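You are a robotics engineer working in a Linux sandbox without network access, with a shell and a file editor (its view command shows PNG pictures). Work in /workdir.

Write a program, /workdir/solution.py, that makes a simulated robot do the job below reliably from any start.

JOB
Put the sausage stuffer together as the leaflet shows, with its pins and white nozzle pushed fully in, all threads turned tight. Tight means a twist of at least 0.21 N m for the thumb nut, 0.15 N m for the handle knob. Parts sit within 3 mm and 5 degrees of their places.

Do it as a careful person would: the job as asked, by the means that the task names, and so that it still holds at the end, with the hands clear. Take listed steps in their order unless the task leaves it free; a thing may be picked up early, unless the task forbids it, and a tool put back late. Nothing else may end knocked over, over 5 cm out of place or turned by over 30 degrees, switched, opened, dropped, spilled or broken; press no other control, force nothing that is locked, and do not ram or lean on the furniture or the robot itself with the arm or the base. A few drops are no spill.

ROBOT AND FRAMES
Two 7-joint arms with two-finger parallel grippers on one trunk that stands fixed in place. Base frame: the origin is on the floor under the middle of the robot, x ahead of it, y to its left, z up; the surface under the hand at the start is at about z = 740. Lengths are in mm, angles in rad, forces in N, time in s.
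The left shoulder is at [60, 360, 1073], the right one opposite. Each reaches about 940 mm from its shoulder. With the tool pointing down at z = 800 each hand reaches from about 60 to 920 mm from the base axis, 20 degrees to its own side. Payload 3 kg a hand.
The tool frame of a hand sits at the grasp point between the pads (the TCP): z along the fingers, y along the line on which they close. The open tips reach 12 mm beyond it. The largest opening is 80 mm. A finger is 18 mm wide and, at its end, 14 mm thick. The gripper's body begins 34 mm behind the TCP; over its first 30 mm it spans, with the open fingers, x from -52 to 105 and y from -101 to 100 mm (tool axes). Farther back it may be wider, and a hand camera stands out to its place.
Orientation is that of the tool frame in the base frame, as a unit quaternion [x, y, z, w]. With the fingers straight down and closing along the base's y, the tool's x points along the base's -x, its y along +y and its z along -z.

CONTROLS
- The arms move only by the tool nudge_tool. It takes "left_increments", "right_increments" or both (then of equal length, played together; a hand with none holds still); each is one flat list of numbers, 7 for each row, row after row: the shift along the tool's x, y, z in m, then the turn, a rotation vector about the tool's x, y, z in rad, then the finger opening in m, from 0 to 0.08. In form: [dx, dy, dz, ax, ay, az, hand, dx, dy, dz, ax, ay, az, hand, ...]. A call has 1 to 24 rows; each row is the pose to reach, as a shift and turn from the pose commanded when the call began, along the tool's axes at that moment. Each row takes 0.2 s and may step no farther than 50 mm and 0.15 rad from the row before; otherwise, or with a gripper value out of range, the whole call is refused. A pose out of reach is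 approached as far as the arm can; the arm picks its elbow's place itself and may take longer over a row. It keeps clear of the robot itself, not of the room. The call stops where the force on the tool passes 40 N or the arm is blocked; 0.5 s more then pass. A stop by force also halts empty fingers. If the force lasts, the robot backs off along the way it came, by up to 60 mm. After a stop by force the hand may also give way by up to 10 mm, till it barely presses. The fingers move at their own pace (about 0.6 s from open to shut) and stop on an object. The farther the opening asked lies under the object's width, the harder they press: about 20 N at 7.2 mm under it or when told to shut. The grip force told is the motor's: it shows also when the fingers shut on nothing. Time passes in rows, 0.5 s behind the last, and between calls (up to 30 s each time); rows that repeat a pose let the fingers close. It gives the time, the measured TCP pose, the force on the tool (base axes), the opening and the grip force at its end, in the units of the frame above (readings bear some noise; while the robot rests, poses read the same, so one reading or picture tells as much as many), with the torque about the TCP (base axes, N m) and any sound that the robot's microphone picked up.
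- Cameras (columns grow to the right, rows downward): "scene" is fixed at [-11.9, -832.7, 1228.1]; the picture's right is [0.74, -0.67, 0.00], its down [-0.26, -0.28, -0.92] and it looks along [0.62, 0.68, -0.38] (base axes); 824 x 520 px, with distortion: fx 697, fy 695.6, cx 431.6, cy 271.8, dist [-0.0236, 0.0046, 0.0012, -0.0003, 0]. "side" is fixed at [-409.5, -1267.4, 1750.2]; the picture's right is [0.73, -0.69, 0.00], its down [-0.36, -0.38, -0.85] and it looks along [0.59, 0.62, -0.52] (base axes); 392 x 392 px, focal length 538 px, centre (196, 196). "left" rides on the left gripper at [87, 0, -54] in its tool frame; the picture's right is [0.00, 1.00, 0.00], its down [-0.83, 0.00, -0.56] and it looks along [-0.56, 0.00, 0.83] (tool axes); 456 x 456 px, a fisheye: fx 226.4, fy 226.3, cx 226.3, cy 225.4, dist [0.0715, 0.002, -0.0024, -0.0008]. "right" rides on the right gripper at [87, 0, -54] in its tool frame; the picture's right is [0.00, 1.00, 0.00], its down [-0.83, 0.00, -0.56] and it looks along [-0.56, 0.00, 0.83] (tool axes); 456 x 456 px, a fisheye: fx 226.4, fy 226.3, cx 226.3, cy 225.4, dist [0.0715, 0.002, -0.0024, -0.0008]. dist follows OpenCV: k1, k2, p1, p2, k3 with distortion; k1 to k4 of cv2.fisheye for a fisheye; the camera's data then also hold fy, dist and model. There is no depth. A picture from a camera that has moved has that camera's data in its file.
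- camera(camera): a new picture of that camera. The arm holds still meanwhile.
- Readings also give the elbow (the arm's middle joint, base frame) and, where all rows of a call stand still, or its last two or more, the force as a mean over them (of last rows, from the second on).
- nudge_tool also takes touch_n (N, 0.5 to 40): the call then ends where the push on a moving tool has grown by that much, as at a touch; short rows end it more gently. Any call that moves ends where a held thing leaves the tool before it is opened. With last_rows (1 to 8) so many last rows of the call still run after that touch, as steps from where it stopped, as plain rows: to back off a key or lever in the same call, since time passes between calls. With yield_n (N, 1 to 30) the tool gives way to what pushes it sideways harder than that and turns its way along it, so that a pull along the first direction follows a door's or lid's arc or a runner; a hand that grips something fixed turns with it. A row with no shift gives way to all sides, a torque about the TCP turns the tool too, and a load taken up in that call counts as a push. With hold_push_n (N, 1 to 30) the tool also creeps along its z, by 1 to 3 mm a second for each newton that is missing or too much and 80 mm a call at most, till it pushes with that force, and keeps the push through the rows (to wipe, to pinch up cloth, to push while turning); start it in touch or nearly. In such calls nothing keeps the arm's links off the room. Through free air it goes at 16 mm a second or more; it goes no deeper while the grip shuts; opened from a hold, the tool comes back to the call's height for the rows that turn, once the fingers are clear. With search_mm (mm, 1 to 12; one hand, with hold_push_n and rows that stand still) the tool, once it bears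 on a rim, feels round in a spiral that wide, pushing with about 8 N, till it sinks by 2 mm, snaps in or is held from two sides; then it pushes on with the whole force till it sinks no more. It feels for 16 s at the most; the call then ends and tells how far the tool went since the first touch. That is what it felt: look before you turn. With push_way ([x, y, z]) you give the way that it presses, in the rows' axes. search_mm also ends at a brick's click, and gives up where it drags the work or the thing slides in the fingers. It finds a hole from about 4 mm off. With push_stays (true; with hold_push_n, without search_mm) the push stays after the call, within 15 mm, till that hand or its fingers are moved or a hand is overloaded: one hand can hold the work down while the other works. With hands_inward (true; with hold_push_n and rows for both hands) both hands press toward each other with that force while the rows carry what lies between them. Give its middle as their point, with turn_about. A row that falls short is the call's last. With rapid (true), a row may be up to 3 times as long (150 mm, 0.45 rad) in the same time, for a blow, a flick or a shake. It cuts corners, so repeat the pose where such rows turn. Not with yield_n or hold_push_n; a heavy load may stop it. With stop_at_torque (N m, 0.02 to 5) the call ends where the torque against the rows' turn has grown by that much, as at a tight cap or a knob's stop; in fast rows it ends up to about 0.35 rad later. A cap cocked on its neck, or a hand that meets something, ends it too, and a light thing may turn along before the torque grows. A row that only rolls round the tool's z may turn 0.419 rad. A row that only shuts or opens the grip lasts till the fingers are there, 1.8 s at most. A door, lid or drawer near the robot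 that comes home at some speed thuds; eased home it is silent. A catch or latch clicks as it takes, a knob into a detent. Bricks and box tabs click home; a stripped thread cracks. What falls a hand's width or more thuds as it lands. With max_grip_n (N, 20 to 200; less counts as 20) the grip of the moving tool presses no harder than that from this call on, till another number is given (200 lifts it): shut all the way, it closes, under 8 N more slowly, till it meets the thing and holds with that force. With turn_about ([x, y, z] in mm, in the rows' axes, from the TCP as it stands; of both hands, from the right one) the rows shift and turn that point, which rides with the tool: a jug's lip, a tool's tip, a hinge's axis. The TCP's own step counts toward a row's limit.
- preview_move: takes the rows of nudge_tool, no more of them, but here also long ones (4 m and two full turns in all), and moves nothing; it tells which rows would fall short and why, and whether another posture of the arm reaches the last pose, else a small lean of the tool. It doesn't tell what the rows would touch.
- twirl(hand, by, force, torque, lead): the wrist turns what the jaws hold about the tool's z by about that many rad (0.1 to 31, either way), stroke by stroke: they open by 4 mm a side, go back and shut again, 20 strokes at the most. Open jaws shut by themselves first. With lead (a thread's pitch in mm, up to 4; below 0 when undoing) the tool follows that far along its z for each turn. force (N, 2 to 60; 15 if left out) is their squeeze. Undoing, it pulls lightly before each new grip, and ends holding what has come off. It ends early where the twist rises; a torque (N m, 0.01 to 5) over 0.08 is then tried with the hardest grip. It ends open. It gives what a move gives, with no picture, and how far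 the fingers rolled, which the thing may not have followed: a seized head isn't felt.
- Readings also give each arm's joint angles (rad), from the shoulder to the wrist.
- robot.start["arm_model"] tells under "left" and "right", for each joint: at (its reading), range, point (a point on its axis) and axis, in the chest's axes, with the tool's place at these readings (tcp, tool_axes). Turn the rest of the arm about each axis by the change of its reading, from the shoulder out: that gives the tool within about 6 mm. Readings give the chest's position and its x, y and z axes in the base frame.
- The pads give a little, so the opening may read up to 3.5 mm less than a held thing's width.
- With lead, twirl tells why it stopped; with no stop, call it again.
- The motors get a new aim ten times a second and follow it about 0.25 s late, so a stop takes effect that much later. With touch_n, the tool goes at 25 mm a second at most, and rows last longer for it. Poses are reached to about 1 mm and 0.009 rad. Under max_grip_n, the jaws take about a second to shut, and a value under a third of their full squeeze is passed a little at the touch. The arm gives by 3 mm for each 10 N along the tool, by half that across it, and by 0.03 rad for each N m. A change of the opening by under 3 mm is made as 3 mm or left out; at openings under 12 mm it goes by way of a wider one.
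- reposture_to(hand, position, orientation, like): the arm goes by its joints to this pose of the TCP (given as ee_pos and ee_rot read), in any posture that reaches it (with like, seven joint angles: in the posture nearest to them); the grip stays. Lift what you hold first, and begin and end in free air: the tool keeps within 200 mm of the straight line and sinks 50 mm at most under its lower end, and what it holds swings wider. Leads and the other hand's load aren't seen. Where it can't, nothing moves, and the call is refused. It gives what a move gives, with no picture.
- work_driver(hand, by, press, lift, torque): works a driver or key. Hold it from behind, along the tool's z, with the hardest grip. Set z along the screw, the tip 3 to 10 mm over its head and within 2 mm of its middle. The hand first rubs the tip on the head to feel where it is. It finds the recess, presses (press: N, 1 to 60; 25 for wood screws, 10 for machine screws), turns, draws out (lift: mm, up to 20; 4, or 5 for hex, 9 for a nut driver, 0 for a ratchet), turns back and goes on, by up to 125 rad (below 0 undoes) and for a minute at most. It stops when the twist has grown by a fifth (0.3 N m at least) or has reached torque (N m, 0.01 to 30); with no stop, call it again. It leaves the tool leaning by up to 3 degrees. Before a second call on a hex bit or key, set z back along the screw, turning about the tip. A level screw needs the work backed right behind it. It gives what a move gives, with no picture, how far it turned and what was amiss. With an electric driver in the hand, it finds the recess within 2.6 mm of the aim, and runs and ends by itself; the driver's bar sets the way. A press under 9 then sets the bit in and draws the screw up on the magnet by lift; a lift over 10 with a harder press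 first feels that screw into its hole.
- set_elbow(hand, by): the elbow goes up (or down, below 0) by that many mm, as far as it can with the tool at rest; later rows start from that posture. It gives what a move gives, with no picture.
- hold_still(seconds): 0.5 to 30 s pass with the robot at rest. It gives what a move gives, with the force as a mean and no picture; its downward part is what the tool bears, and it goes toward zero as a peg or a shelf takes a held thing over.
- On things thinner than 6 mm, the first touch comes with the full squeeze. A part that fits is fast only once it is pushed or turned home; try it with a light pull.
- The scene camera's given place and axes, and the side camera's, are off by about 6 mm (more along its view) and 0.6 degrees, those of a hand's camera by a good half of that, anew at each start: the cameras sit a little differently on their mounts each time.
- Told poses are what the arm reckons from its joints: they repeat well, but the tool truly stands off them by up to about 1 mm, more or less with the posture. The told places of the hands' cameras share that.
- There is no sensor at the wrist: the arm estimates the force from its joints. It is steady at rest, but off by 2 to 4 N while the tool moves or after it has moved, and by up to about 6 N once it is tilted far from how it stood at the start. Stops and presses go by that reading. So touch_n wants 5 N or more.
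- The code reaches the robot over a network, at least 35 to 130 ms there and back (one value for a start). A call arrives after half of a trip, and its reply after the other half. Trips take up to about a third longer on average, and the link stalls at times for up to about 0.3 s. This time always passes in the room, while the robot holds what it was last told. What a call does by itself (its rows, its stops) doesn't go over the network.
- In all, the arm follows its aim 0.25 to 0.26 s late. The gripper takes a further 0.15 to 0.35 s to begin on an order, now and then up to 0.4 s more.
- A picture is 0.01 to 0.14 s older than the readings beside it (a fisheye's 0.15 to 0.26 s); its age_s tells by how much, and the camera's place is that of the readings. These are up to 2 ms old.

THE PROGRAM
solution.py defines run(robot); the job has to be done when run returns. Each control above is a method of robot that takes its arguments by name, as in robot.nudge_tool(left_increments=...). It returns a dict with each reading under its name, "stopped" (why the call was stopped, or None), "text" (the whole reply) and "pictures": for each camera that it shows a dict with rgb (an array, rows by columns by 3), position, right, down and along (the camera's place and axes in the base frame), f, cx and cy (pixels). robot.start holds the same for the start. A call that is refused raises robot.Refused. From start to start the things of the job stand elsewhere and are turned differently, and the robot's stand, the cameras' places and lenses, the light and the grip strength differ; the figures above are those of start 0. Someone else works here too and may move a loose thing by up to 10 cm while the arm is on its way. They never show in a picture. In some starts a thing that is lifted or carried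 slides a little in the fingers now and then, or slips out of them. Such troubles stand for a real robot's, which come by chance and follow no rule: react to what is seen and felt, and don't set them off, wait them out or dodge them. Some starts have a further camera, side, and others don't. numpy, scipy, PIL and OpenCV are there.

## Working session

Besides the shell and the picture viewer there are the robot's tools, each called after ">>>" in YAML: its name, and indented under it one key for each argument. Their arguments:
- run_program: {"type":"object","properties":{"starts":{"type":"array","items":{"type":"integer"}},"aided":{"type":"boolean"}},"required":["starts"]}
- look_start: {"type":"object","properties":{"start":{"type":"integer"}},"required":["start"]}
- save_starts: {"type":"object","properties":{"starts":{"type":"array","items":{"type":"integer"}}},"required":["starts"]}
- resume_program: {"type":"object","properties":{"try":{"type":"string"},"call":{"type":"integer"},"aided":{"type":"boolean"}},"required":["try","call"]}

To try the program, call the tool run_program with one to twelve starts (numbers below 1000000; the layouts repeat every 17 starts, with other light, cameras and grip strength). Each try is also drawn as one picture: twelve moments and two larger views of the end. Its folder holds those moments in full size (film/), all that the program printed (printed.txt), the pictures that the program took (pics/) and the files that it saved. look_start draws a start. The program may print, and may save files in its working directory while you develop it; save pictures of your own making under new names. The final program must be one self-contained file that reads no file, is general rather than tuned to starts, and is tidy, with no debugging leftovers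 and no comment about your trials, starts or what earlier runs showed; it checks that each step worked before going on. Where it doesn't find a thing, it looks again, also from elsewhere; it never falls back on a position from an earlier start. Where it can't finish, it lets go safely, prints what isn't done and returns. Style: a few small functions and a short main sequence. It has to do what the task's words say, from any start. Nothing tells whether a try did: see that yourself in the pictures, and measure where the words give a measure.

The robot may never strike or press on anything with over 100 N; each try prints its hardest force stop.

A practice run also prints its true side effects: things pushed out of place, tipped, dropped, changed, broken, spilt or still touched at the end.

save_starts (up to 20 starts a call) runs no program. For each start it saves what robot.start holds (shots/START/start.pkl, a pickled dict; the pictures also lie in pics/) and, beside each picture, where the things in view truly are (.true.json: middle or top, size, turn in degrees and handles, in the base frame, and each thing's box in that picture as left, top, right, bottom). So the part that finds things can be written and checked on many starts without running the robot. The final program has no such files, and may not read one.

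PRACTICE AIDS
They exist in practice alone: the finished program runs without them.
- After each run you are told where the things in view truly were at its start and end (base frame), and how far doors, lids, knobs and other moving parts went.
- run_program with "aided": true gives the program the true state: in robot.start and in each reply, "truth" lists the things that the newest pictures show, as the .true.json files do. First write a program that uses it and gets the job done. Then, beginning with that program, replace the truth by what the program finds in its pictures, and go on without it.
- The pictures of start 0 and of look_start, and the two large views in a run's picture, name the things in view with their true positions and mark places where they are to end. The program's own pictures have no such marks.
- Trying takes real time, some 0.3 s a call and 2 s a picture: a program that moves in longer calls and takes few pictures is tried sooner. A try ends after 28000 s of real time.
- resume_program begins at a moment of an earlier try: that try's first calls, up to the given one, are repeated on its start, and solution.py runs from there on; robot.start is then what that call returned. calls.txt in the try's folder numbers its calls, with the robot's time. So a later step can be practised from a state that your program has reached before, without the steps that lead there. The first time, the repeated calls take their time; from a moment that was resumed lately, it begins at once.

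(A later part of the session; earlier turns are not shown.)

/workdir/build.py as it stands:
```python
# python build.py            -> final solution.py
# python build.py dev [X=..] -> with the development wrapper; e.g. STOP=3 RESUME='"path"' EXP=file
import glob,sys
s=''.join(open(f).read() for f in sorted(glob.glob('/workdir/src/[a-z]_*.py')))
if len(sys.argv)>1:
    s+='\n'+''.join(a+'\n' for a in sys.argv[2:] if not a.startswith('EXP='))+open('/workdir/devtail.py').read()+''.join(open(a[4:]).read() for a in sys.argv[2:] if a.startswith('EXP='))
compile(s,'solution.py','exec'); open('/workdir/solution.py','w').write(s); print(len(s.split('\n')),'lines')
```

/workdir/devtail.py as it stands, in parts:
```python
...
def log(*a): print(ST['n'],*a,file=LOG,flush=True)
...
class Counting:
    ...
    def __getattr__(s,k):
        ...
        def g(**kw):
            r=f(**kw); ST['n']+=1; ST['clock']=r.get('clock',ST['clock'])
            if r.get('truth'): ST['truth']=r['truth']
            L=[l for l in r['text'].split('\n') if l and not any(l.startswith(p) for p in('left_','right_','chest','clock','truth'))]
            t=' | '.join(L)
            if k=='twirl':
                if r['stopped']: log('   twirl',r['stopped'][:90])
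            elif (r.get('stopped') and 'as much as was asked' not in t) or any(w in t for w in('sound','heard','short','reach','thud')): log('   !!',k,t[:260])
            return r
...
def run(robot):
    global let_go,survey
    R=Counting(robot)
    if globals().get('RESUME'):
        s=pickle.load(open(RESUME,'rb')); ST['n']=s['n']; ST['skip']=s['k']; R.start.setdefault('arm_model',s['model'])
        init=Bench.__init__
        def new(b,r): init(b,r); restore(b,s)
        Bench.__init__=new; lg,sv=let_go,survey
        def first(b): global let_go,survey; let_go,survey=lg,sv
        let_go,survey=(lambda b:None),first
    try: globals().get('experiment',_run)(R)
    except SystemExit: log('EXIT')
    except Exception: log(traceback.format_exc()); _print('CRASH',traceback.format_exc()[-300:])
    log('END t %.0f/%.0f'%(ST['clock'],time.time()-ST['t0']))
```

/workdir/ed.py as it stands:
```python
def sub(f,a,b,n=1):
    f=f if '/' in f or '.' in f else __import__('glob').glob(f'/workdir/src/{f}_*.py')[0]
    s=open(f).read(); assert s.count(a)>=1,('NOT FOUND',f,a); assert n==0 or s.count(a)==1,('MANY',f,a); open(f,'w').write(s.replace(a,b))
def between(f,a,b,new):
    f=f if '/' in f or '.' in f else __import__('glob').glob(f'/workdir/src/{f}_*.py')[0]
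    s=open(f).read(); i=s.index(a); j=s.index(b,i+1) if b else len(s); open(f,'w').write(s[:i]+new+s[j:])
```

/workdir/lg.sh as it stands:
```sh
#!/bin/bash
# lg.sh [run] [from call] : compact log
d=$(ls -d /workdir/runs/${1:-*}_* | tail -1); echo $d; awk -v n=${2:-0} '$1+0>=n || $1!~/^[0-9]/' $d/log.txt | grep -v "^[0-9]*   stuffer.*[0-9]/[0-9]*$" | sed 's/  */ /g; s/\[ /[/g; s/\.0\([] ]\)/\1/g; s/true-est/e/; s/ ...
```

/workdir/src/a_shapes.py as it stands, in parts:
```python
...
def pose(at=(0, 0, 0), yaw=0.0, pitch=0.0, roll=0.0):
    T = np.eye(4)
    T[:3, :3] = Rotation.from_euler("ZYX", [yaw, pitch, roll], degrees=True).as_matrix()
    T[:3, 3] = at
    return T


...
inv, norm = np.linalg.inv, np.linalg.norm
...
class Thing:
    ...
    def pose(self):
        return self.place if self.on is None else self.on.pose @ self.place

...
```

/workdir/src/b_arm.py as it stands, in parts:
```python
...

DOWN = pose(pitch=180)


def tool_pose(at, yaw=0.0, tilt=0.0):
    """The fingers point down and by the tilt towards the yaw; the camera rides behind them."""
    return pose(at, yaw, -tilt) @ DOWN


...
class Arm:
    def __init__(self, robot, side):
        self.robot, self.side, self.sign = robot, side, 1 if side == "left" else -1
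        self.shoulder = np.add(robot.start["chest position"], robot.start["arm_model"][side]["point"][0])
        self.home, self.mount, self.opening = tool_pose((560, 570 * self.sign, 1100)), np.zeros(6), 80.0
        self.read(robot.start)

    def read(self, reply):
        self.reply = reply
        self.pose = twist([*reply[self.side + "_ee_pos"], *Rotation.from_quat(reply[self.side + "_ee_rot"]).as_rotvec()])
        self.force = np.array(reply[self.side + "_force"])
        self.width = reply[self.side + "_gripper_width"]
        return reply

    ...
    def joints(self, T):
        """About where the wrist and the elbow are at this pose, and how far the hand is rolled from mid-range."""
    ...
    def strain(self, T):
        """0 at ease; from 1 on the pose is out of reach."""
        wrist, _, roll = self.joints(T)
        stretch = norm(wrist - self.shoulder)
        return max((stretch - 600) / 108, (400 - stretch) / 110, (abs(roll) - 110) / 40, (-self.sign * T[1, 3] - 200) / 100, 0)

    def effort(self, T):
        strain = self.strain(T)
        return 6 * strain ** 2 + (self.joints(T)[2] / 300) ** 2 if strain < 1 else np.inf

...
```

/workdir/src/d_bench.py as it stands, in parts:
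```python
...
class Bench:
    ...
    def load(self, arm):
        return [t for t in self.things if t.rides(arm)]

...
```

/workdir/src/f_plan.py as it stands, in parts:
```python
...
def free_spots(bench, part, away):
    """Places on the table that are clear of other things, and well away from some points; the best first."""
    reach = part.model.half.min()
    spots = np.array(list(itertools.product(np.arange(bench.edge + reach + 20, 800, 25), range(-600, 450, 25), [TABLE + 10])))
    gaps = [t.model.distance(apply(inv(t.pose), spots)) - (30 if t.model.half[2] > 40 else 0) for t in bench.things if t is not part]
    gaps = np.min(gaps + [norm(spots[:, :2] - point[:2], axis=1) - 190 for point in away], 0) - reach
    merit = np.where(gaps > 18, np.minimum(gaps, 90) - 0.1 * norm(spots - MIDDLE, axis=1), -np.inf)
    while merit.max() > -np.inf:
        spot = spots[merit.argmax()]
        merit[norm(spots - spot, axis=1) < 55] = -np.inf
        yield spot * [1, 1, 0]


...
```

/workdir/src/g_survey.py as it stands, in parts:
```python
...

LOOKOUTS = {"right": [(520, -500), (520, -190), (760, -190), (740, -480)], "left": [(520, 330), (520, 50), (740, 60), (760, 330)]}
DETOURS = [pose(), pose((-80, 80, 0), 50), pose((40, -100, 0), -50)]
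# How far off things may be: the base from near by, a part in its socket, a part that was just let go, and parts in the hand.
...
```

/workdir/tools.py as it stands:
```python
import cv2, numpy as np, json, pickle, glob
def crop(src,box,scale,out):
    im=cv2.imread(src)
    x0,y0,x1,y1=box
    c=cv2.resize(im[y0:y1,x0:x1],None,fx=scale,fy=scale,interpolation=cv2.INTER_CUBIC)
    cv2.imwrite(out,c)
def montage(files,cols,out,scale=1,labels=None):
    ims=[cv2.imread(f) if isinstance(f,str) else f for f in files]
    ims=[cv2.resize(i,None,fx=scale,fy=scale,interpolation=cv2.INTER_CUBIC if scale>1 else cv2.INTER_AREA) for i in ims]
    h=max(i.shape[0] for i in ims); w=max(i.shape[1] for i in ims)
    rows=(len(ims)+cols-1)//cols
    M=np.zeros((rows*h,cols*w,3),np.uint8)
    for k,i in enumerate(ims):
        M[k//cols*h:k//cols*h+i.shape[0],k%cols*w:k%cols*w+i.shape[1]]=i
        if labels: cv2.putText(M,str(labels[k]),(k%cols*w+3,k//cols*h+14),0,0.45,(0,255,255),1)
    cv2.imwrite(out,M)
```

View /workdir/v/a.jpg

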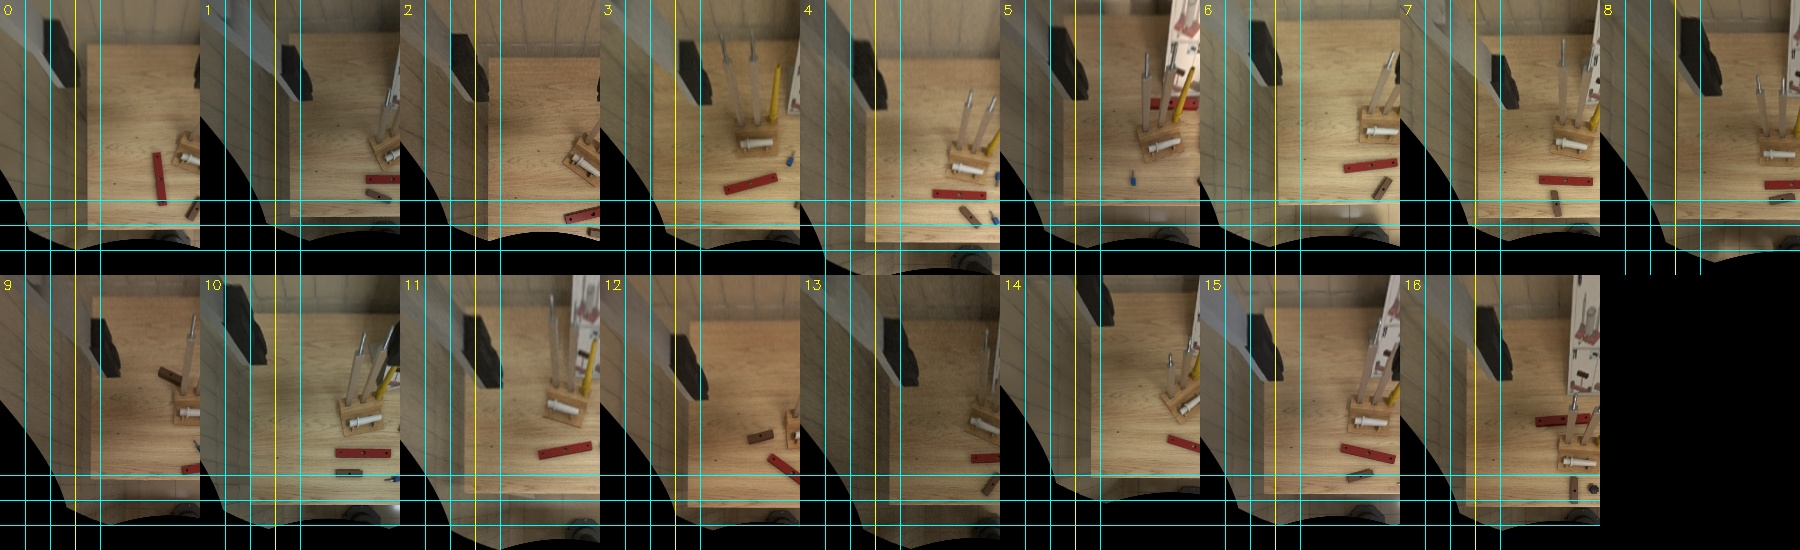

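```bash
cd /workdir; python - <<'E'
from ed import *
sub('b','tool_pose((560, 570 * self.sign, 1100))','tool_pose((750, 460 * self.sign, 1130))')
between('b','        wrist, _, roll = self.joints(T)\n        stretch','    def effort','''        wrist, elbow, roll = self.joints(T)
        stretch, to_shelf = norm(wrist - self.shoulder), min(norm(np.maximum(SHELF - joint[1:], 0)) for joint in (wrist, elbow))
        return max((stretch - 600) / 108, (400 - stretch) / 110, (abs(roll) - 110) / 40, (-self.sign * T[1, 3] - 200) / 100,
                   (160 - to_shelf) / 80, 0)

''')
sub('b','DOWN = pose(pitch=180)\n','DOWN = pose(pitch=180)\nSHELF = np.array([540, 1300])  # y and z from which on the shelf on the left wall may be met\n')
sub('devtail.py',"            if r.get('truth')","            if r.get('left_elbow') is not None and r['left_elbow'][1]>ST.get('el',430): ST['el']=r['left_elbow'][1]+10; log('   ELBOW',r['left_elbow'],r['left_ee_pos'])\n            if r.get('truth')")
E
python build.py dev MAXSB=1
```

```text
1605 lines
```

>>> run_program:
  starts: [0]
  aided: true

```text
start 0: the program ran to its end; ended at 174 s after 102 calls; force stops 0; side effects: none; picture: runs/045_start0/film.png
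truly, at the start (base frame, mm): stuffer base middle [636.0, -150.0, 768.0], turned -90.0 degrees; column middle [728.0, 148.0, 834.0], turned -109.0 degrees; lock pin middle [516.0, -224.0, 748.0], turned -177.0 degrees; column middle [710.0, 96.0, 834.0], turned -109.0 degrees; lock pin middle [435.0, -8.0, 748.0], turned 150.0 degrees; stuffer barrel middle [634.0, -367.0, 797.0], turned 118.0 degrees; wide nozzle middle [646.0, 126.0, 770.0], turned -91.0 degrees; plunger middle [551.0, -572.0, 850.0], turned -177.0 degrees; barrel cover middle [476.0, -403.0, 754.0], turned -132.0 degrees; cross bar middle [583.0, 258.0, 746.0], turned 7.0 degrees; plunger handle middle [465.0, 115.0, 748.0], turned 150.0 degrees; narrow nozzle middle [692.0, 46.0, 827.0], turned -109.0 degrees; thumb nut middle [497.0, -21.0, 751.0], turned -103.0 degrees; thumb nut middle [759.0, -83.0, 751.0], turned -55.0 degrees; handle knob middle [473.0, -93.0, 752.0], turned 7.0 degrees; parts holder middle [676.0, 113.0, 767.0], turned -109.0 degrees
truly, at the end (base frame, mm): stuffer base middle [636.0, -150.0, 768.0], turned -90.0 degrees; column middle [728.0, 148.0, 834.0], turned -109.0 degrees; lock pin middle [516.0, -224.0, 748.0], turned -177.0 degrees; column middle [710.0, 96.0, 834.0], turned -109.0 degrees; lock pin middle [435.0, -8.0, 748.0], turned 150.0 degrees; stuffer barrel middle [634.0, -367.0, 797.0], turned 118.0 degrees; wide nozzle middle [646.0, 126.0, 770.0], turned -91.0 degrees; plunger middle [551.0, -572.0, 850.0], turned -177.0 degrees; barrel cover middle [476.0, -403.0, 754.0], turned -132.0 degrees; cross bar middle [583.0, 258.0, 746.0], turned 7.0 degrees; plunger handle middle [465.0, 115.0, 748.0], turned 150.0 degrees; narrow nozzle middle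 [691.0, 46.0, 827.0], turned -109.0 degrees; thumb nut middle [497.0, -21.0, 751.0], turned -103.0 degrees; thumb nut middle [570.0, 375.0, 751.0], turned 111.0 degrees; handle knob middle [473.0, -93.0, 752.0], turned 7.0 degrees
Setback: the left arm stopped: stopped in row 14 (left hand): the arm was blocked; the commanded pose is now the measured one
Setback: the left arm stopped: stopped in row 4 (left hand): the arm was blocked; the commanded pose is now the measured one
```

```bash
cd /workdir; ./lg.sh 045 0 190 | grep -v " locate \| take True\| held \[" 
```

```text
/workdir/runs/045_start0
28 search leaflet False [0 0 0 0 0 0] 0.00/0 col 0.23
54 search leaflet True [964.5 -133 740 -0 -0 -103.9] 0.72/2065 col 0.74
54 SURVEY done t 82/73 [1.4 -1.7 3.9 -0 -0.2 -0] [-2.3 2.1 -4.3 0.1 -0.5 -0.2]
54 STEP 0 yellow nozzle
54 PLAN nut to [570 375] left from [758 -83] grip 1 cost 6 t 82/74
64 feel left -0.3 free F [-1.6 0.1 -0.2]
73 feel left 1.3 touch F [-2.1 -0.1 1.6]
75 PLAN yellow nozzle SEAT right from [692 46] grip 2 cost 3 t 131/115
76 !! nudge_tool left joints allow a turn about the tool's z of: [3.84, -2.269] | the left forearm leant on something, up to 20 N | stops so far: 1 | stopped in row 14 (left hand): the arm w
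76 take None width 80.0
76 >>> Setback: the left arm stopped: stopped in row 14 (left hand): the arm was blocked; the commanded pose is now the measured one
101 SURVEY done t 167/142 [1.1 -2 3.8 -0.1 -0.2 -0] [-2.4 2.2 -4.4 0.1 -0.5 -0.2]
101 STEP 0 yellow nozzle
101 PLAN yellow nozzle SEAT right from [692 45] grip 2 cost 3 t 167/143
102 !! nudge_tool left joints allow a turn about the tool's z of: [3.84, -2.094] | the left forearm leant on something, up to 56 N | hardest press of base, trunk or arm so far: 35 N | stops 
102 take None width 80.0
102 >>> Setback: the left arm stopped: stopped in row 4 (left hand): the arm was blocked; the commanded pose is now the measured one
102 EXIT
102 END t 174/146
```

View /workdir/runs/045_start0/film.png

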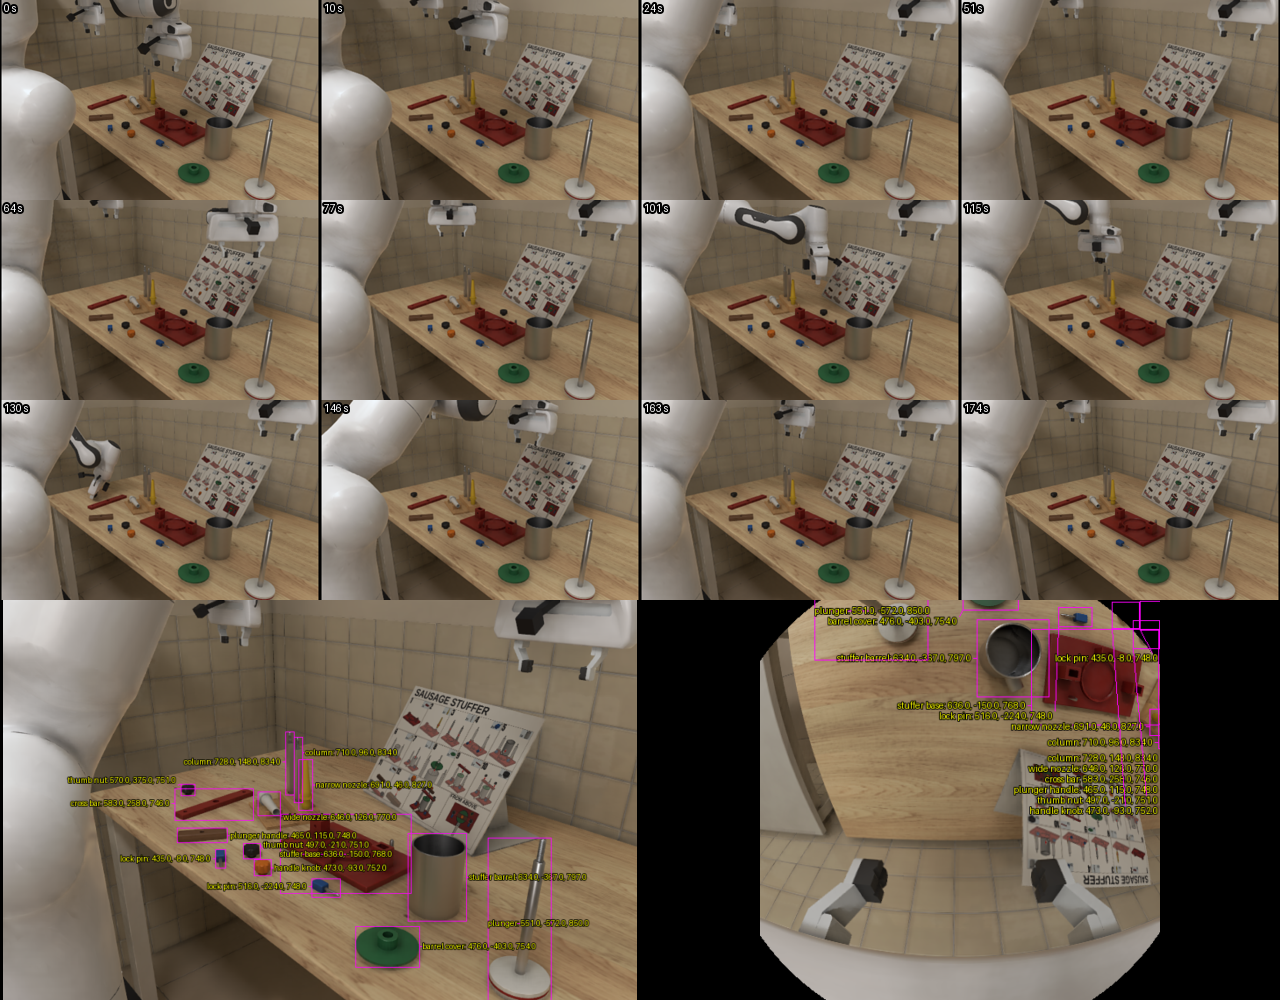

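```bash
cd /workdir; cat > v/e1.py <<'E'

def experiment(R):
    for k,v in R.start.items():
        if k.startswith('left') or k.startswith('right'): log(k,v)
    a=Arm(R,'left'); log(a.joints(a.pose)); log(R.start['arm_model']['left'])
    for cam in ('side','scene'):
        p=R.camera(camera=cam)['pictures'][cam]; cv2.imwrite(cam+'.png',p['rgb'][...,::-1])
E
python - <<'E'
s=open('/workdir/devtail.py').read()
s=s.replace("    if globals().get('RESUME'):","    R.start.setdefault('arm_model',pickle.load(open('/workdir/shots/0/start.pkl','rb'))['arm_model'])\n    if globals().get('RESUME'):")
open('/workdir/devtail.py','w').write(s)
E
python build.py dev EXP=v/e1.py
```

```text
1612 lines
```

>>> resume_program:
  try: "045_start0"
  call: 76
  aided: true

```text
start 0: the program ran to its end; ended at 136 s after 2 calls; force stops 0; side effects: none; picture: runs/046_start0/film.png
truly, at the start (base frame, mm): stuffer base middle [636.0, -150.0, 768.0], turned -90.0 degrees; column middle [728.0, 148.0, 834.0], turned -109.0 degrees; lock pin middle [516.0, -224.0, 748.0], turned -177.0 degrees; column middle [710.0, 96.0, 834.0], turned -109.0 degrees; lock pin middle [435.0, -8.0, 748.0], turned 150.0 degrees; stuffer barrel middle [634.0, -367.0, 797.0], turned 118.0 degrees; wide nozzle middle [646.0, 126.0, 770.0], turned -91.0 degrees; plunger middle [551.0, -572.0, 850.0], turned -177.0 degrees; barrel cover middle [476.0, -403.0, 754.0], turned -132.0 degrees; cross bar middle [583.0, 258.0, 746.0], turned 7.0 degrees; plunger handle middle [465.0, 115.0, 748.0], turned 150.0 degrees; narrow nozzle middle [692.0, 46.0, 827.0], turned -109.0 degrees; thumb nut middle [497.0, -21.0, 751.0], turned -103.0 degrees; thumb nut middle [759.0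, -83.0, 751.0], turned -55.0 degrees; handle knob middle [473.0, -93.0, 752.0], turned 7.0 degrees; parts holder middle [676.0, 113.0, 767.0], turned -109.0 degrees
truly, at the end (base frame, mm): stuffer base middle [636.0, -150.0, 768.0], turned -90.0 degrees; column middle [728.0, 148.0, 834.0], turned -109.0 degrees; lock pin middle [516.0, -224.0, 748.0], turned -177.0 degrees; column middle [710.0, 96.0, 834.0], turned -109.0 degrees; lock pin middle [435.0, -8.0, 748.0], turned 150.0 degrees; stuffer barrel middle [634.0, -367.0, 797.0], turned 118.0 degrees; wide nozzle middle [646.0, 126.0, 770.0], turned -91.0 degrees; plunger middle [551.0, -572.0, 850.0], turned -177.0 degrees; barrel cover middle [476.0, -403.0, 754.0], turned -132.0 degrees; cross bar middle [583.0, 258.0, 746.0], turned 7.0 degrees; plunger handle middle [465.0, 115.0, 748.0], turned 150.0 degrees; narrow nozzle middle [691.0, 46.0, 827.0], turned -109.0 degrees; thumb nut middle [497.0, -21.0, 751.0], turned -103.0 degrees; thumb nut middle [570.0, 375.0, 751.0], turned 111.0 degrees; handle knob middle [473.0, -93.0, 752.0], turned 7.0 degrees
```

```bash
cd /workdir; ./lg.sh 046 0 900
```

```text
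/workdir/runs/046_start0
0 left_ee_pos [743.1, 457.0, 1128.7]
0 left_ee_rot [0.011, 1.0, 0.006, -0.004]
0 left_force [-0.3, 0.7, -0.2]
0 left_moment [-0.13, 0.05, -0.14]
0 left_gripper_width 53.8
0 left_gripper_force 0.0
0 left_joint angles [-0.471, 0.482, 0.454, 1.297, -0.22, 1.417, -0.049]
0 left_elbow [266.1, 424.1, 1318.9]
0 right_ee_pos [750.0, -460.5, 1130]
0 right_ee_rot [0.0, 1.0, 0.001, -0.001]
0 right_force [-0.8, 0.4, -2.6]
0 right_moment [-0.08, -0.12, -0.02]
0 right_gripper_width 80.0
0 right_gripper_force 0.1
0 right_joint angles [-0.195, 0.473, 0.07, 1.258, -0.03, 1.412, -0.129]
0 right_elbow [273.9, -397.0, 1317]
0 left joints allow a turn about the tool's z of [3.84, -2.269]
0 (array([657.6, 442.0, 1336.2]), array([268.8, 386.4, 1323.2]), np.float64(35.579547105615546))
0 {'at': [-0.01309, -0.10751, 0.06213, 2.18742, 0.00733, 1.06168, 0.04573], 'range': [[-2.86234, 2.86234], [-1.72788, 1.72788], [-2.86234, 2.86234], [0.10472, 3.03687], [-2.86234, 2.86234], [-0.57596, 3.12414], [-3.64774, 2.07694]], 'point': [[60.0, 360.0, 0], [60.0, 360.0, 0], [26.1, 359.6, 314.2], [108.0, 355.5, 323], [483.1, 338.1, 207.8], [483.1, 338.1, 207.8], [571.0, 334.1, 100.8]], 'axis': [[0.0, 0.0, -1], [-0.0132, 0.9999, 0], [0.1074, 0.0014, -0.9942], [0.0485, 0.9988, 0.0067], [-0.8722, 0.0391, 0.4875], [0.0449, 0.999, 0.0002], [0.0001, -0.0002, 1]], 'slides': [False, False, False, False, False, False, False], 'tcp': [571.0, 334.2, 0.8], 'tool_axes': [[-1.0, -0.0008, 0.0001], [-0.0008, 1.0, 0.0002], [-0.0001, 0.0002, -1]]}
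2 END t 0/73
```

```bash
cd /workdir; python - <<'E'
from ed import *
sub('b','tool_pose((750, 460 * self.sign, 1130))','tool_pose(HOMES[side])')
sub('b','DOWN = pose(pitch=180)\n','DOWN = pose(pitch=180)\nHOMES = {"left": (680, 330, 1250), "right": (560, -570, 1100)}\n')
sub('b','min(norm(np.maximum(SHELF - joint[1:], 0)) for joint in (wrist, elbow))','min(norm(np.maximum(SHELF - wrist[1:], 0)), SHELF[0] + 15 - elbow[1])')
sub('b','(160 - to_shelf) / 80','(175 - to_shelf) / 35')
sub('f','range(-600, 450, 25)','range(-600, 360, 25)')
sub('g','"left": [(520, 330), (520, 50), (740, 60), (760, 330)]','"left": [(520, 310), (520, 50), (740, 60), (760, 310)]')
sub('g','pose((-80, 80, 0), 50)','pose((-80, -30, 0), 50)')
sub('devtail.py',"ST.get('el',430)","ST.get('el',400)")
E
export OMP_NUM_THREADS=1; (python sim.py 0 1 2 3 > v/s1.txt &  python sim.py 4 6 7 8 > v/s2.txt; wait); cat v/s1.txt v/s2.txt; python build.py dev MAXSB=1
```

```text
0 base [ 640. -150.] -90: >nut:l7 yell:r3 colu:l1 colu:r8 >pin:l8 pin:l3 >barr:r0 >pin:l13 pin:r4 barr:r0 whit:r4 plun:r0 cove:r2 bar:r10 nut:r1 (r135) >nut:l1 nut:r1 (r135) hand:r2 knob:r1 (l90)  25s
1 base [ 676. -140.] -88: >nut:l7 DRAG base [-37.   0.] >barr:r1 >pin:r14 yell:r9 colu:l1 colu:r7 pin:r3 >pin:r8 pin:r4 barr:r0 whit:r3 plun:r2 cove:r2 >bar:r11 bar:r5 nut:r1 (r135) >nut:l1 nut:r1 (r135) hand:r2 knob:r2 (l90)  27s
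2 base [ 623. -170.] 125: DRAG base [-32.  97.] yell:l2 colu:l3 colu:l0 >pin:l13 pin:r10 >pin:l19 pin:l3 barr:r2 whit:l3 plun:r0 >cove:r3 cove:l3 bar:l6 nut:r1 (r90) nut:l2 (l135) hand:r2 knob:r1 (l90)  26s
3 base [679. -27.] -175: >pin:l15 DRAG base [-37.   0.] yell:l3 colu:l4 colu:l0 pin:l4 pin:l3 barr:r0 whit:l6 plun:r0 cove:r6 bar:l5 nut:r4 (r135) >nut:r2 nut:r1 (r90) hand:r2 knob:r2 (l45)  22s
4 base [553. -18.] -171: yell:l2 colu:l0 colu:l0 pin:l7 >pin:l9 pin:l3 barr:r0 whit:l4 plun:r0 cove:r2 bar:l8 nut:l1 (r90) nut:l1 (r90) hand:r2 knob:r1 (r45)  19s
6 base [713. -76.] -86: >pin:r8 yell:l12 colu:l6 colu:l8 pin:r3 pin:r5 barr:r1 whit:l8 plun:r2 cove:r2 >bar:l12 bar:r6 nut:l2 (l135) nut:r1 (r135) hand:r3 >knob:r4 knob:r1 (l90)  17s
7 base [736. -75.] 106: >pin:l118 >nut:r4 DRAG base [-127.    0.] yell:l3 colu:l5 colu:l1 >pin:r13 pin:r9 pin:l6 barr:r0 whit:l10 plun:r2 cove:r2 bar:l7 nut:r1 (r135) nut:r4 (l135) hand:l3 knob:r1 (l90)  27s
8 base [ 779. -161.] -88: yell:r9 colu:r13 >colu:l2 colu:r2 >plun:r3 pin:r3 pin:r3 barr:r0 whit:r7 plun:r3 cove:r2 >bar:l13 bar:r8 nut:r5 (r135) nut:r2 (r135) hand:r5 knob:r7 (r90)  16s
1607 lines
```

>>> run_program:
  starts: [0]
  aided: true

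```text
start 0: the program ran to its end; ended at 731 s after 523 calls; force stops 0; side effects: stuff bar is still touched; picture: runs/047_start0/film.png
truly, at the start (base frame, mm): stuffer base middle [636.0, -150.0, 768.0], turned -90.0 degrees; column middle [728.0, 148.0, 834.0], turned -109.0 degrees; lock pin middle [516.0, -224.0, 748.0], turned -177.0 degrees; column middle [710.0, 96.0, 834.0], turned -109.0 degrees; lock pin middle [435.0, -8.0, 748.0], turned 150.0 degrees; stuffer barrel middle [634.0, -367.0, 797.0], turned 118.0 degrees; wide nozzle middle [646.0, 126.0, 770.0], turned -91.0 degrees; plunger middle [551.0, -572.0, 850.0], turned -177.0 degrees; barrel cover middle [476.0, -403.0, 754.0], turned -132.0 degrees; cross bar middle [583.0, 258.0, 746.0], turned 7.0 degrees; plunger handle middle [465.0, 115.0, 748.0], turned 150.0 degrees; narrow nozzle middle [692.0, 46.0, 827.0], turned -109.0 degrees; thumb nut middle [497.0, -21.0, 751.0], turned -103.0 degrees; thumb nut middle [759.0, -83.0, 751.0], turned -55.0 degrees; handle knob middle [473.0, -93.0, 752.0], turned 7.0 degrees; parts holder middle [676.0, 113.0, 767.0], turned -109.0 degrees
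truly, at the end (base frame, mm): stuffer base middle [636.0, -150.0, 768.0], turned -90.0 degrees; column middle [640.0, -238.0, 844.0], turned -90.0 degrees; lock pin middle [629.0, -62.0, 780.0], turned -90.0 degrees; column middle [640.0, -62.0, 844.0], turned -90.0 degrees; lock pin middle [629.0, -238.0, 780.0], turned -90.0 degrees; stuffer barrel middle [627.0, -150.0, 813.0], turned -90.0 degrees; wide nozzle middle [537.0, -150.0, 778.0], turned 86.0 degrees; plunger middle [641.0, -150.0, 870.0], turned -129.0 degrees; barrel cover middle [641.0, -150.0, 878.0], turned -27.0 degrees; cross bar middle [646.0, -148.0, 998.0], turned -90.0 degrees; plunger handle middle [465.0, 115.0, 748.0], turned 150.0 degrees; narrow nozzle middle [690.0, -216.0, 813.0], turned -150.0 degrees; thumb nut middle [497.0, -21.0, 751.0], turned -103.0 degrees; thumb nut middle [772.0, 350.0, 751.0], turned 36.0 degrees; handle knob middle [473.0, -93.0, 752.0], turned 7.0 degrees; parts holder middle [676.0, 113.0, 767.0], turned -109.0 degrees
Setback: the bar does not go in
Setback: no place to put the bar down
```

```bash
cd /workdir; ./lg.sh 047 0 190 | grep -v " locate \| take True\| held \[" 
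```

```text
/workdir/runs/047_start0
28 SURVEY done t 37/48 [1.2 -1.9 3.8 -0.1 -0.2 0] [-2.2 2.1 -4.1 0.1 -0.5 -0.2]
28 STEP 0 yellow nozzle
28 PLAN nut to [771 350] left from [759 -84] grip 1 cost 7 t 37/50
37 feel left -1 free F [-0.9 0.4 -1]
45 feel left 1.8 free F [-1.4 0.5 5.7]
47 PLAN yellow nozzle SEAT right from [692 46] grip 2 cost 3 t 93/93
57 feel left -1 free F [-1.2 -0.7 -0.6]
72 feel left 5.4 touch F [1 0.2 -1.7]
76 stuffer [-0 -0.3 -0.1 0] 0.75/2184 yellow nozzle [-1.4 0.8 3.5 -0.2 -0 0] 0.62/494 col 0.71
76 TRUE yellow nozzle [66 50 74] y-60 t0 z16.0;
76 STEP 1 column
76 PLAN column SEAT left from [710 97] grip 0 cost 1 t 134/127
85 feel left 0.6 free F [-2.6 1.3 -0.2]
100 feel left 2.7 free F [-1.5 0.1 1.7]
104 stuffer [0.2 0 0.1 0] 0.66/1282 column [1 -0.2 -0 -0.1 -0.3 -1] 0.74/254 col 0.12
104 TRUE column [-88 0 104] y0 t0 z16.0;
104 STEP 2 column
104 PLAN column SEAT right from [727 147] grip 7 cost 8 t 171/162
114 feel left -0.1 free F [-1.6 1.6 -1.1]
130 feel left 43 touch F [-0.3 -1.8 -2.8]
137 feel left 3.1 touch F [-2.2 -0.5 0.5]
141 stuffer [-0.1 0.2 -0.2 -0] 0.70/1416 column [-1 -0.2 0 0.1 -0.1 0.2] 0.83/369 col 0.46
141 TRUE column [88 0 104] y0 t0 z16.0; column [-88 0 104] y0 t0 z16.0;
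141 STEP 3 pin
141 PLAN pin to [443 -200] left from [517 -224] grip 2 cost 9 t 224/220
152 feel left -0.1 free F [-1.5 0.4 -0.2]
159 feel left 2.3 touch F [-1 0.8 0.8]
161 PLAN pin SEAT left from [443 -200] grip 0 cost 3 t 256/246
169 feel left -0.6 free F [-1.5 0.7 -1.5]
184 feel left -0.4 free F [-0.9 0.4 -0.3]
188 stuffer [-0.1 -0.1 -0 0] 0.66/1069 pin [0 -1.6 2.4 0.4 -0 0.1] 0.69/103 col 0.43
188 TRUE pin [-88 -17 39] y0 t2 z30.0;
194 stuffer [0.5 1.1 0.3 -0.1] 0.59/1685 pin [0 -1.7 4.7 0.9 -0.2 -0.5] 0.86/102 col 0.71
194 TRUE pin [-88 -17 39] y0 t2 z30.0;
196 feel left -0.9 free F [-1.7 0.6 -1]
198 feel left 1.8 free F [-5.9 -0.2 -1.5]
203 stuffer [-0.1 0.2 -0.1 -0] 0.59/1686 pin [0.1 -1.4 -0.4 0.6 0 0.2] 0.78/102 col 0.65
203 TRUE pin [-88 -11 40] y0 t2 z31.0;
203 STEP 4 pin
203 PLAN barrel to [728 -500] right from [622 -375] grip 9 cost 0 t 312/301
212 feel left 0.3 free F [-0.5 -1 -1.3]
220 feel left 3.1 touch F [-0.3 -0.6 -3.3]
222 PLAN pin to [443 -200] left from [435 -10] grip 8 cost 13 t 346/331
231 feel left 0.1 free F [-0.9 1.2 0]
239 feel left 2.2 free F [-1.8 1.8 3.2]
241 PLAN pin SEAT right from [443 -200] grip 0 cost 4 t 380/363
252 feel left 0 free F [-0.9 -0.1 -0.6]
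267 feel left -0.2 free F [-1.6 -0.1 -4.1]
271 stuffer [-0.1 -0.2 -0.2 -0] 0.67/1115 pin [-0.3 -1.1 3.3 0.2 0.1 -0] 0.78/103 col 0.59
271 TRUE pin [-88 -11 40] y0 t2 z31.0; pin [88 -16 39] y0 t2 z30.0;
274 stuffer [-0.1 0.3 0.1 0] 0.59/1642 pin [0.2 -2.2 3.9 0.5 -0 0.1] 0.72/102 col 0.82
274 TRUE pin [-88 -11 40] y0 t2 z31.0; pin [88 -16 39] y0 t2 z30.0;
276 feel left 0.2 free F [-2.5 1.2 -1.6]
278 feel left 2.2 touch F [-4.2 -0.1 -2.8]
283 stuffer [-0.1 -0.1 0.1 -0] 0.58/1645 pin [0.1 -1.1 -0.3 0.4 0.1 -0.6] 0.67/102 col 0.78
283 TRUE pin [-88 -11 40] y0 t2 z31.0; pin [88 -11 40] y0 t2 z31.0;
283 STEP 5 barrel
283 PLAN barrel SEAT right from [728 -500] grip 6 cost 0 t 439/414
292 feel left 0 free F [-0.5 -0.7 -1.7]
308 feel left 3.3 touch F [-1.2 0.4 -4]
312 stuffer [0 0.1 0.5 0.2] 0.64/2168 barrel [0.2 0.5 0.1 0 -0.2 -0.5] 0.82/533 col 0.02
312 TRUE barrel [1 -15 73] y-1 t0 z16.0;
312 STEP 6 white nozzle
312 PLAN white nozzle SEAT right from [664 180] grip 0 cost 4 t 480/453
314 unwind right
324 feel left 0.5 free F [-1.4 0.6 -1.5]
330 stuffer [-0.4 1.1 0.3 -0.2] 0.74/203 barrel [0.2 0.5 0.1 0 0 -0.5] 0.00/0 col 0.00
333 stuffer [0 0.3 0 0.1] 0.66/248 barrel [0.5 0.6 0.1 0 0 -0.2] 0.56/66 col 0.00
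336 stuffer [-0.1 -0.1 0.3 -0] 0.72/274 barrel [0.7 0.4 0.1 0 0 -0.3] 0.57/70 col 0.00
340 feel left 2.5 free F [-5.7 0.4 -1.7]
344 stuffer [0 -0.2 -0.4 -0.1] 0.67/1055 white nozzle [0.5 -0.3 0.6 -0.6 -0.3 -0] 0.73/426 col 0.38
344 TRUE barrel [0 -14 73] y0 t0 z16.0; white nozzle [-0 -103 38] y176 t92 z15.0;
344 STEP 7 plunger
344 PLAN plunger SEAT right from [551 -573] grip 0 cost 0 t 527/493
352 feel left 0.1 free F [-0.7 -1.5 -0.9]
358 stuffer [0.7 -0.5 -0.2 -0.1] 0.65/1128 barrel [0.4 1 0.1 0 0 -0.3] 0.84/168 col 0.46
361 stuffer [-0.2 -0.1 -0 0] 0.60/1424 barrel [-1.4 1.3 0.1 0 0 0.7] 0.53/180 col 0.06
364 stuffer [0.1 -0.1 0.1 0] 0.61/1504 barrel [-1.8 1.4 0.1 0 0 1.3] 0.57/187 col 0.00
368 feel left 2.8 touch F [-0.2 -0.8 -4.6]
372 stuffer [0.1 0.2 -0.3 0.2] 0.55/2074 plunger [2.7 -0.2 0.4 0 0.2 -0] 0.64/147 col 0.00
372 TRUE barrel [0 -14 73] y0 t0 z16.0; plunger [-1 1 130] y-40 t0 z20.0;
372 STEP 8 cover
372 PLAN cover SEAT right from [476 -404] grip 0 cost 2 t 569/530
380 feel left 0.4 free F [1 -0.2 -3.2]
386 stuffer [0.5 0.5 0.7 -0] 0.54/1501 plunger [1.3 -0.6 0.4 0 0 -0] 0.54/123 col 0.00
389 stuffer [0.1 -0.1 -0.5 0.2] 0.68/202 plunger [1.3 -0.6 0.4 0 0 -0] 0.00/0 col 0.00
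392 stuffer [-0.2 -0.1 0.1 -0.1] 0.66/220 plunger [1.3 -0.6 0.4 0 0 -0] 0.00/0 col 0.00
396 feel left 3.7 touch F [-2.6 0.9 -0.9]
400 stuffer [0.8 -0.2 0 -0] 0.63/1348 cover [-1.3 -0.6 0.1 -0.1 -0.4 0.1] 0.84/256 col 0.62
400 TRUE cover [0 2 138] y63 t0 z124.0;
400 STEP 9 bar
400 PLAN bar SEAT right from [582 258] grip 2 cost 11 t 610/571
409 feel left -0.3 free F [-0.9 -0.3 -0.3]
415 stuffer [-1.1 3 -0.4 -0.5] 0.74/55 plunger [1.3 -0.6 0.4 0 0 -0] 0.00/0 col 0.00
418 stuffer [0.3 2.6 0.1 0] 0.68/97 plunger [1.3 -0.6 0.4 0 0 -0] 0.00/0 col 0.00
421 stuffer [-0.6 0.6 0 0.3] 0.67/105 plunger [1.3 -0.6 0.4 0 0 -0] 0.00/0 col 0.00
425 feel left 76.5 touch F [-1.9 -1.3 -5.6]
427 stuffer [0.6 -2.2 0 -0.2] 0.73/86 plunger [1.3 -0.6 0.4 0 0 -0] 0.00/0 col 0.00
432 feel left 46 touch F [0.1 1.2 -3.7]
437 feel left 44.5 touch F [0.4 0.3 -6]
442 feel left 42.9 touch F [-2.4 -0.6 -2.3]
447 feel left 28.2 touch F [-1.4 -0.5 -2.4]
449 stuffer [-0.4 -0.4 -0.2 0.2] 0.38/626 plunger [1.2 -0.6 0.4 0 0 -0] 0.40/152 col 0.00
454 feel left 28.1 touch F [-2.2 0.3 -1.4]
459 feel left 28.1 touch F [-0.2 -0.4 -2.1]
464 feel left 28.6 touch F [-3.1 1.8 -4.1]
469 feel left 28.1 touch F [-1.2 0.4 -0.8]
471 stuffer [-0 -0 -0.2 -0.1] 0.40/512 plunger [0.9 -0.3 0.4 0 0 -0] 0.38/146 col 0.00
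476 feel left 29.7 touch F [-3.4 0.5 -4.4]
481 feel left 29.6 touch F [-2.6 -0.1 -4.8]
486 feel left 29.8 touch F [-3.5 1.2 -3.6]
491 feel left 29.5 touch F [-1 -1.3 -2.9]
493 stuffer [-0.1 0 0.3 0.1] 0.35/606 plunger [0.3 0 0.4 0 -0 -0] 0.38/148 col 0.00
498 feel left 29.1 touch F [-2.7 0 -3.1]
503 feel left 28.9 touch F [-1.1 -0.8 -1.6]
508 feel left 28.8 touch F [-3.4 2.5 -4.1]
513 feel left 28.6 touch F [-1.7 -0.2 -3.3]
515 stuffer [0 -0.1 -0.1 0] 0.41/525 plunger [0.3 0.2 0.4 0 0 -0] 0.41/146 col 0.00
520 feel left 29.8 touch F [-2.7 2.4 -3.4]
522 >>> Setback: the bar does not go in
523 >>> Setback: no place to put the bar down
523 EXIT
523 END t 730/783
```

```bash
cd /workdir; ls runs/047_start0/o04*; python - <<'E'
from tools import *
fs=[f'runs/047_start0/o0{n}_stuffer.jpg' for n in (372,400,415,421,449,515)]; montage(fs,3,'v/a.jpg',0.8)
E
```

```text
runs/047_start0/o0400_stuffer.jpg
runs/047_start0/o0404_locbar.jpg
runs/047_start0/o0407_locbar.jpg
runs/047_start0/o0415_heldbar.jpg
runs/047_start0/o0415_stuffer.jpg
runs/047_start0/o0418_heldbar.jpg
runs/047_start0/o0418_stuffer.jpg
runs/047_start0/o0421_heldbar.jpg
runs/047_start0/o0421_stuffer.jpg
runs/047_start0/o0427_heldbar.jpg
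runs/047_start0/o0427_stuffer.jpg
runs/047_start0/o0449_heldbar.jpg
runs/047_start0/o0449_stuffer.jpg
runs/047_start0/o0471_heldbar.jpg
runs/047_start0/o0471_stuffer.jpg
runs/047_start0/o0493_heldbar.jpg
runs/047_start0/o0493_stuffer.jpg
```

View /workdir/v/a.jpg

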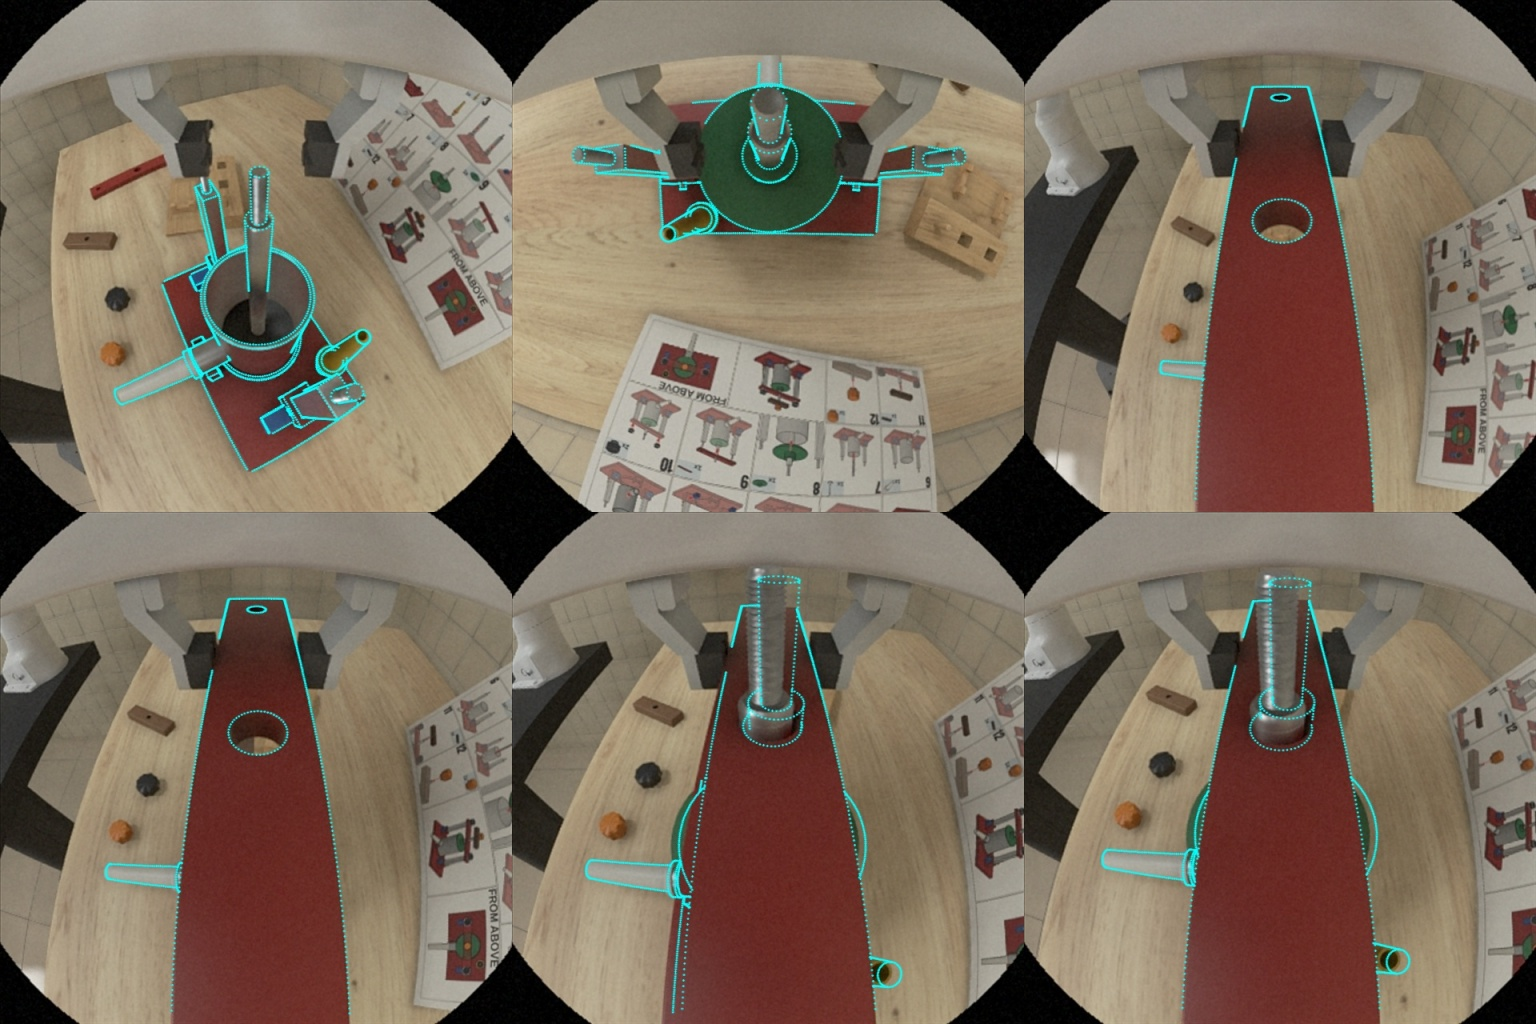

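```bash
cd /workdir; python - <<'E'
from tools import *
fs=[f'runs/047_start0/o0{n}_stuffer.jpg' for n in (336,364,392)]; montage(fs,3,'v/a.jpg',0.85)
E
./lg.sh 047 320 190 | grep  " held \[" | head -14
```

```text
330 held [1.6 0.2 -2.5 -0 1.2 -0] 0.68/378 col 0.09 e [2 -0 -2] t90
333 held [1.8 0.1 -2.6 -0 1.2 -0] 0.70/379 col 0.14 e [2 1 -3] t91
336 held [1.7 0.3 -2.5 -0 1.2 -0] 0.70/382 col 0.14 e [2 1 -3] t91
358 held [0.5 0.4 -0.1 0.1 -0.5 0] 0.73/540 col 0.75 e [1 0 0] t1
361 held [0.4 0.3 0.3 0 -0.4 0] 0.74/543 col 0.70 e [0 0 1] t0
364 held [0.8 0.3 0 0 -0.4 0] 0.74/543 col 0.69 e [1 1 1] t0
386 held [-1.2 1.8 -0.9 -0.1 0.4 -0.1] 0.79/339 col 0.56 e [0 1 -0] t50
389 held [-0.3 1.9 -0.3 -0 0.2 -0] 0.79/344 col 0.45 e [-0 2 -0] t1
392 held [-0.3 1.9 -0.4 -0.1 0.1 -0] 0.80/343 col 0.48 e [0 2 0] t0
415 held [1.3 1 -0.5 -0 -0.4 -0.3] 0.89/437 col 0.62 e [2 -0 -1] t0
418 held [1.3 0.6 -0.7 0.1 -0.5 -0.3] 0.89/439 col 0.61 e [1 -0 0] t0
421 held [1.3 1 -0.5 0 -0.5 -0.3] 0.89/437 col 0.61 e [1 0 -1] t0
427 held [0.4 0.7 -0 -0.1 4.2 -0.1] 0.61/436 col 0.57 e [0 0 0] t5
449 held [-0.5 0.2 0.2 -0.1 2.7 -0.5] 0.52/347 col 0.53 e [-0 -1 2] t0
```

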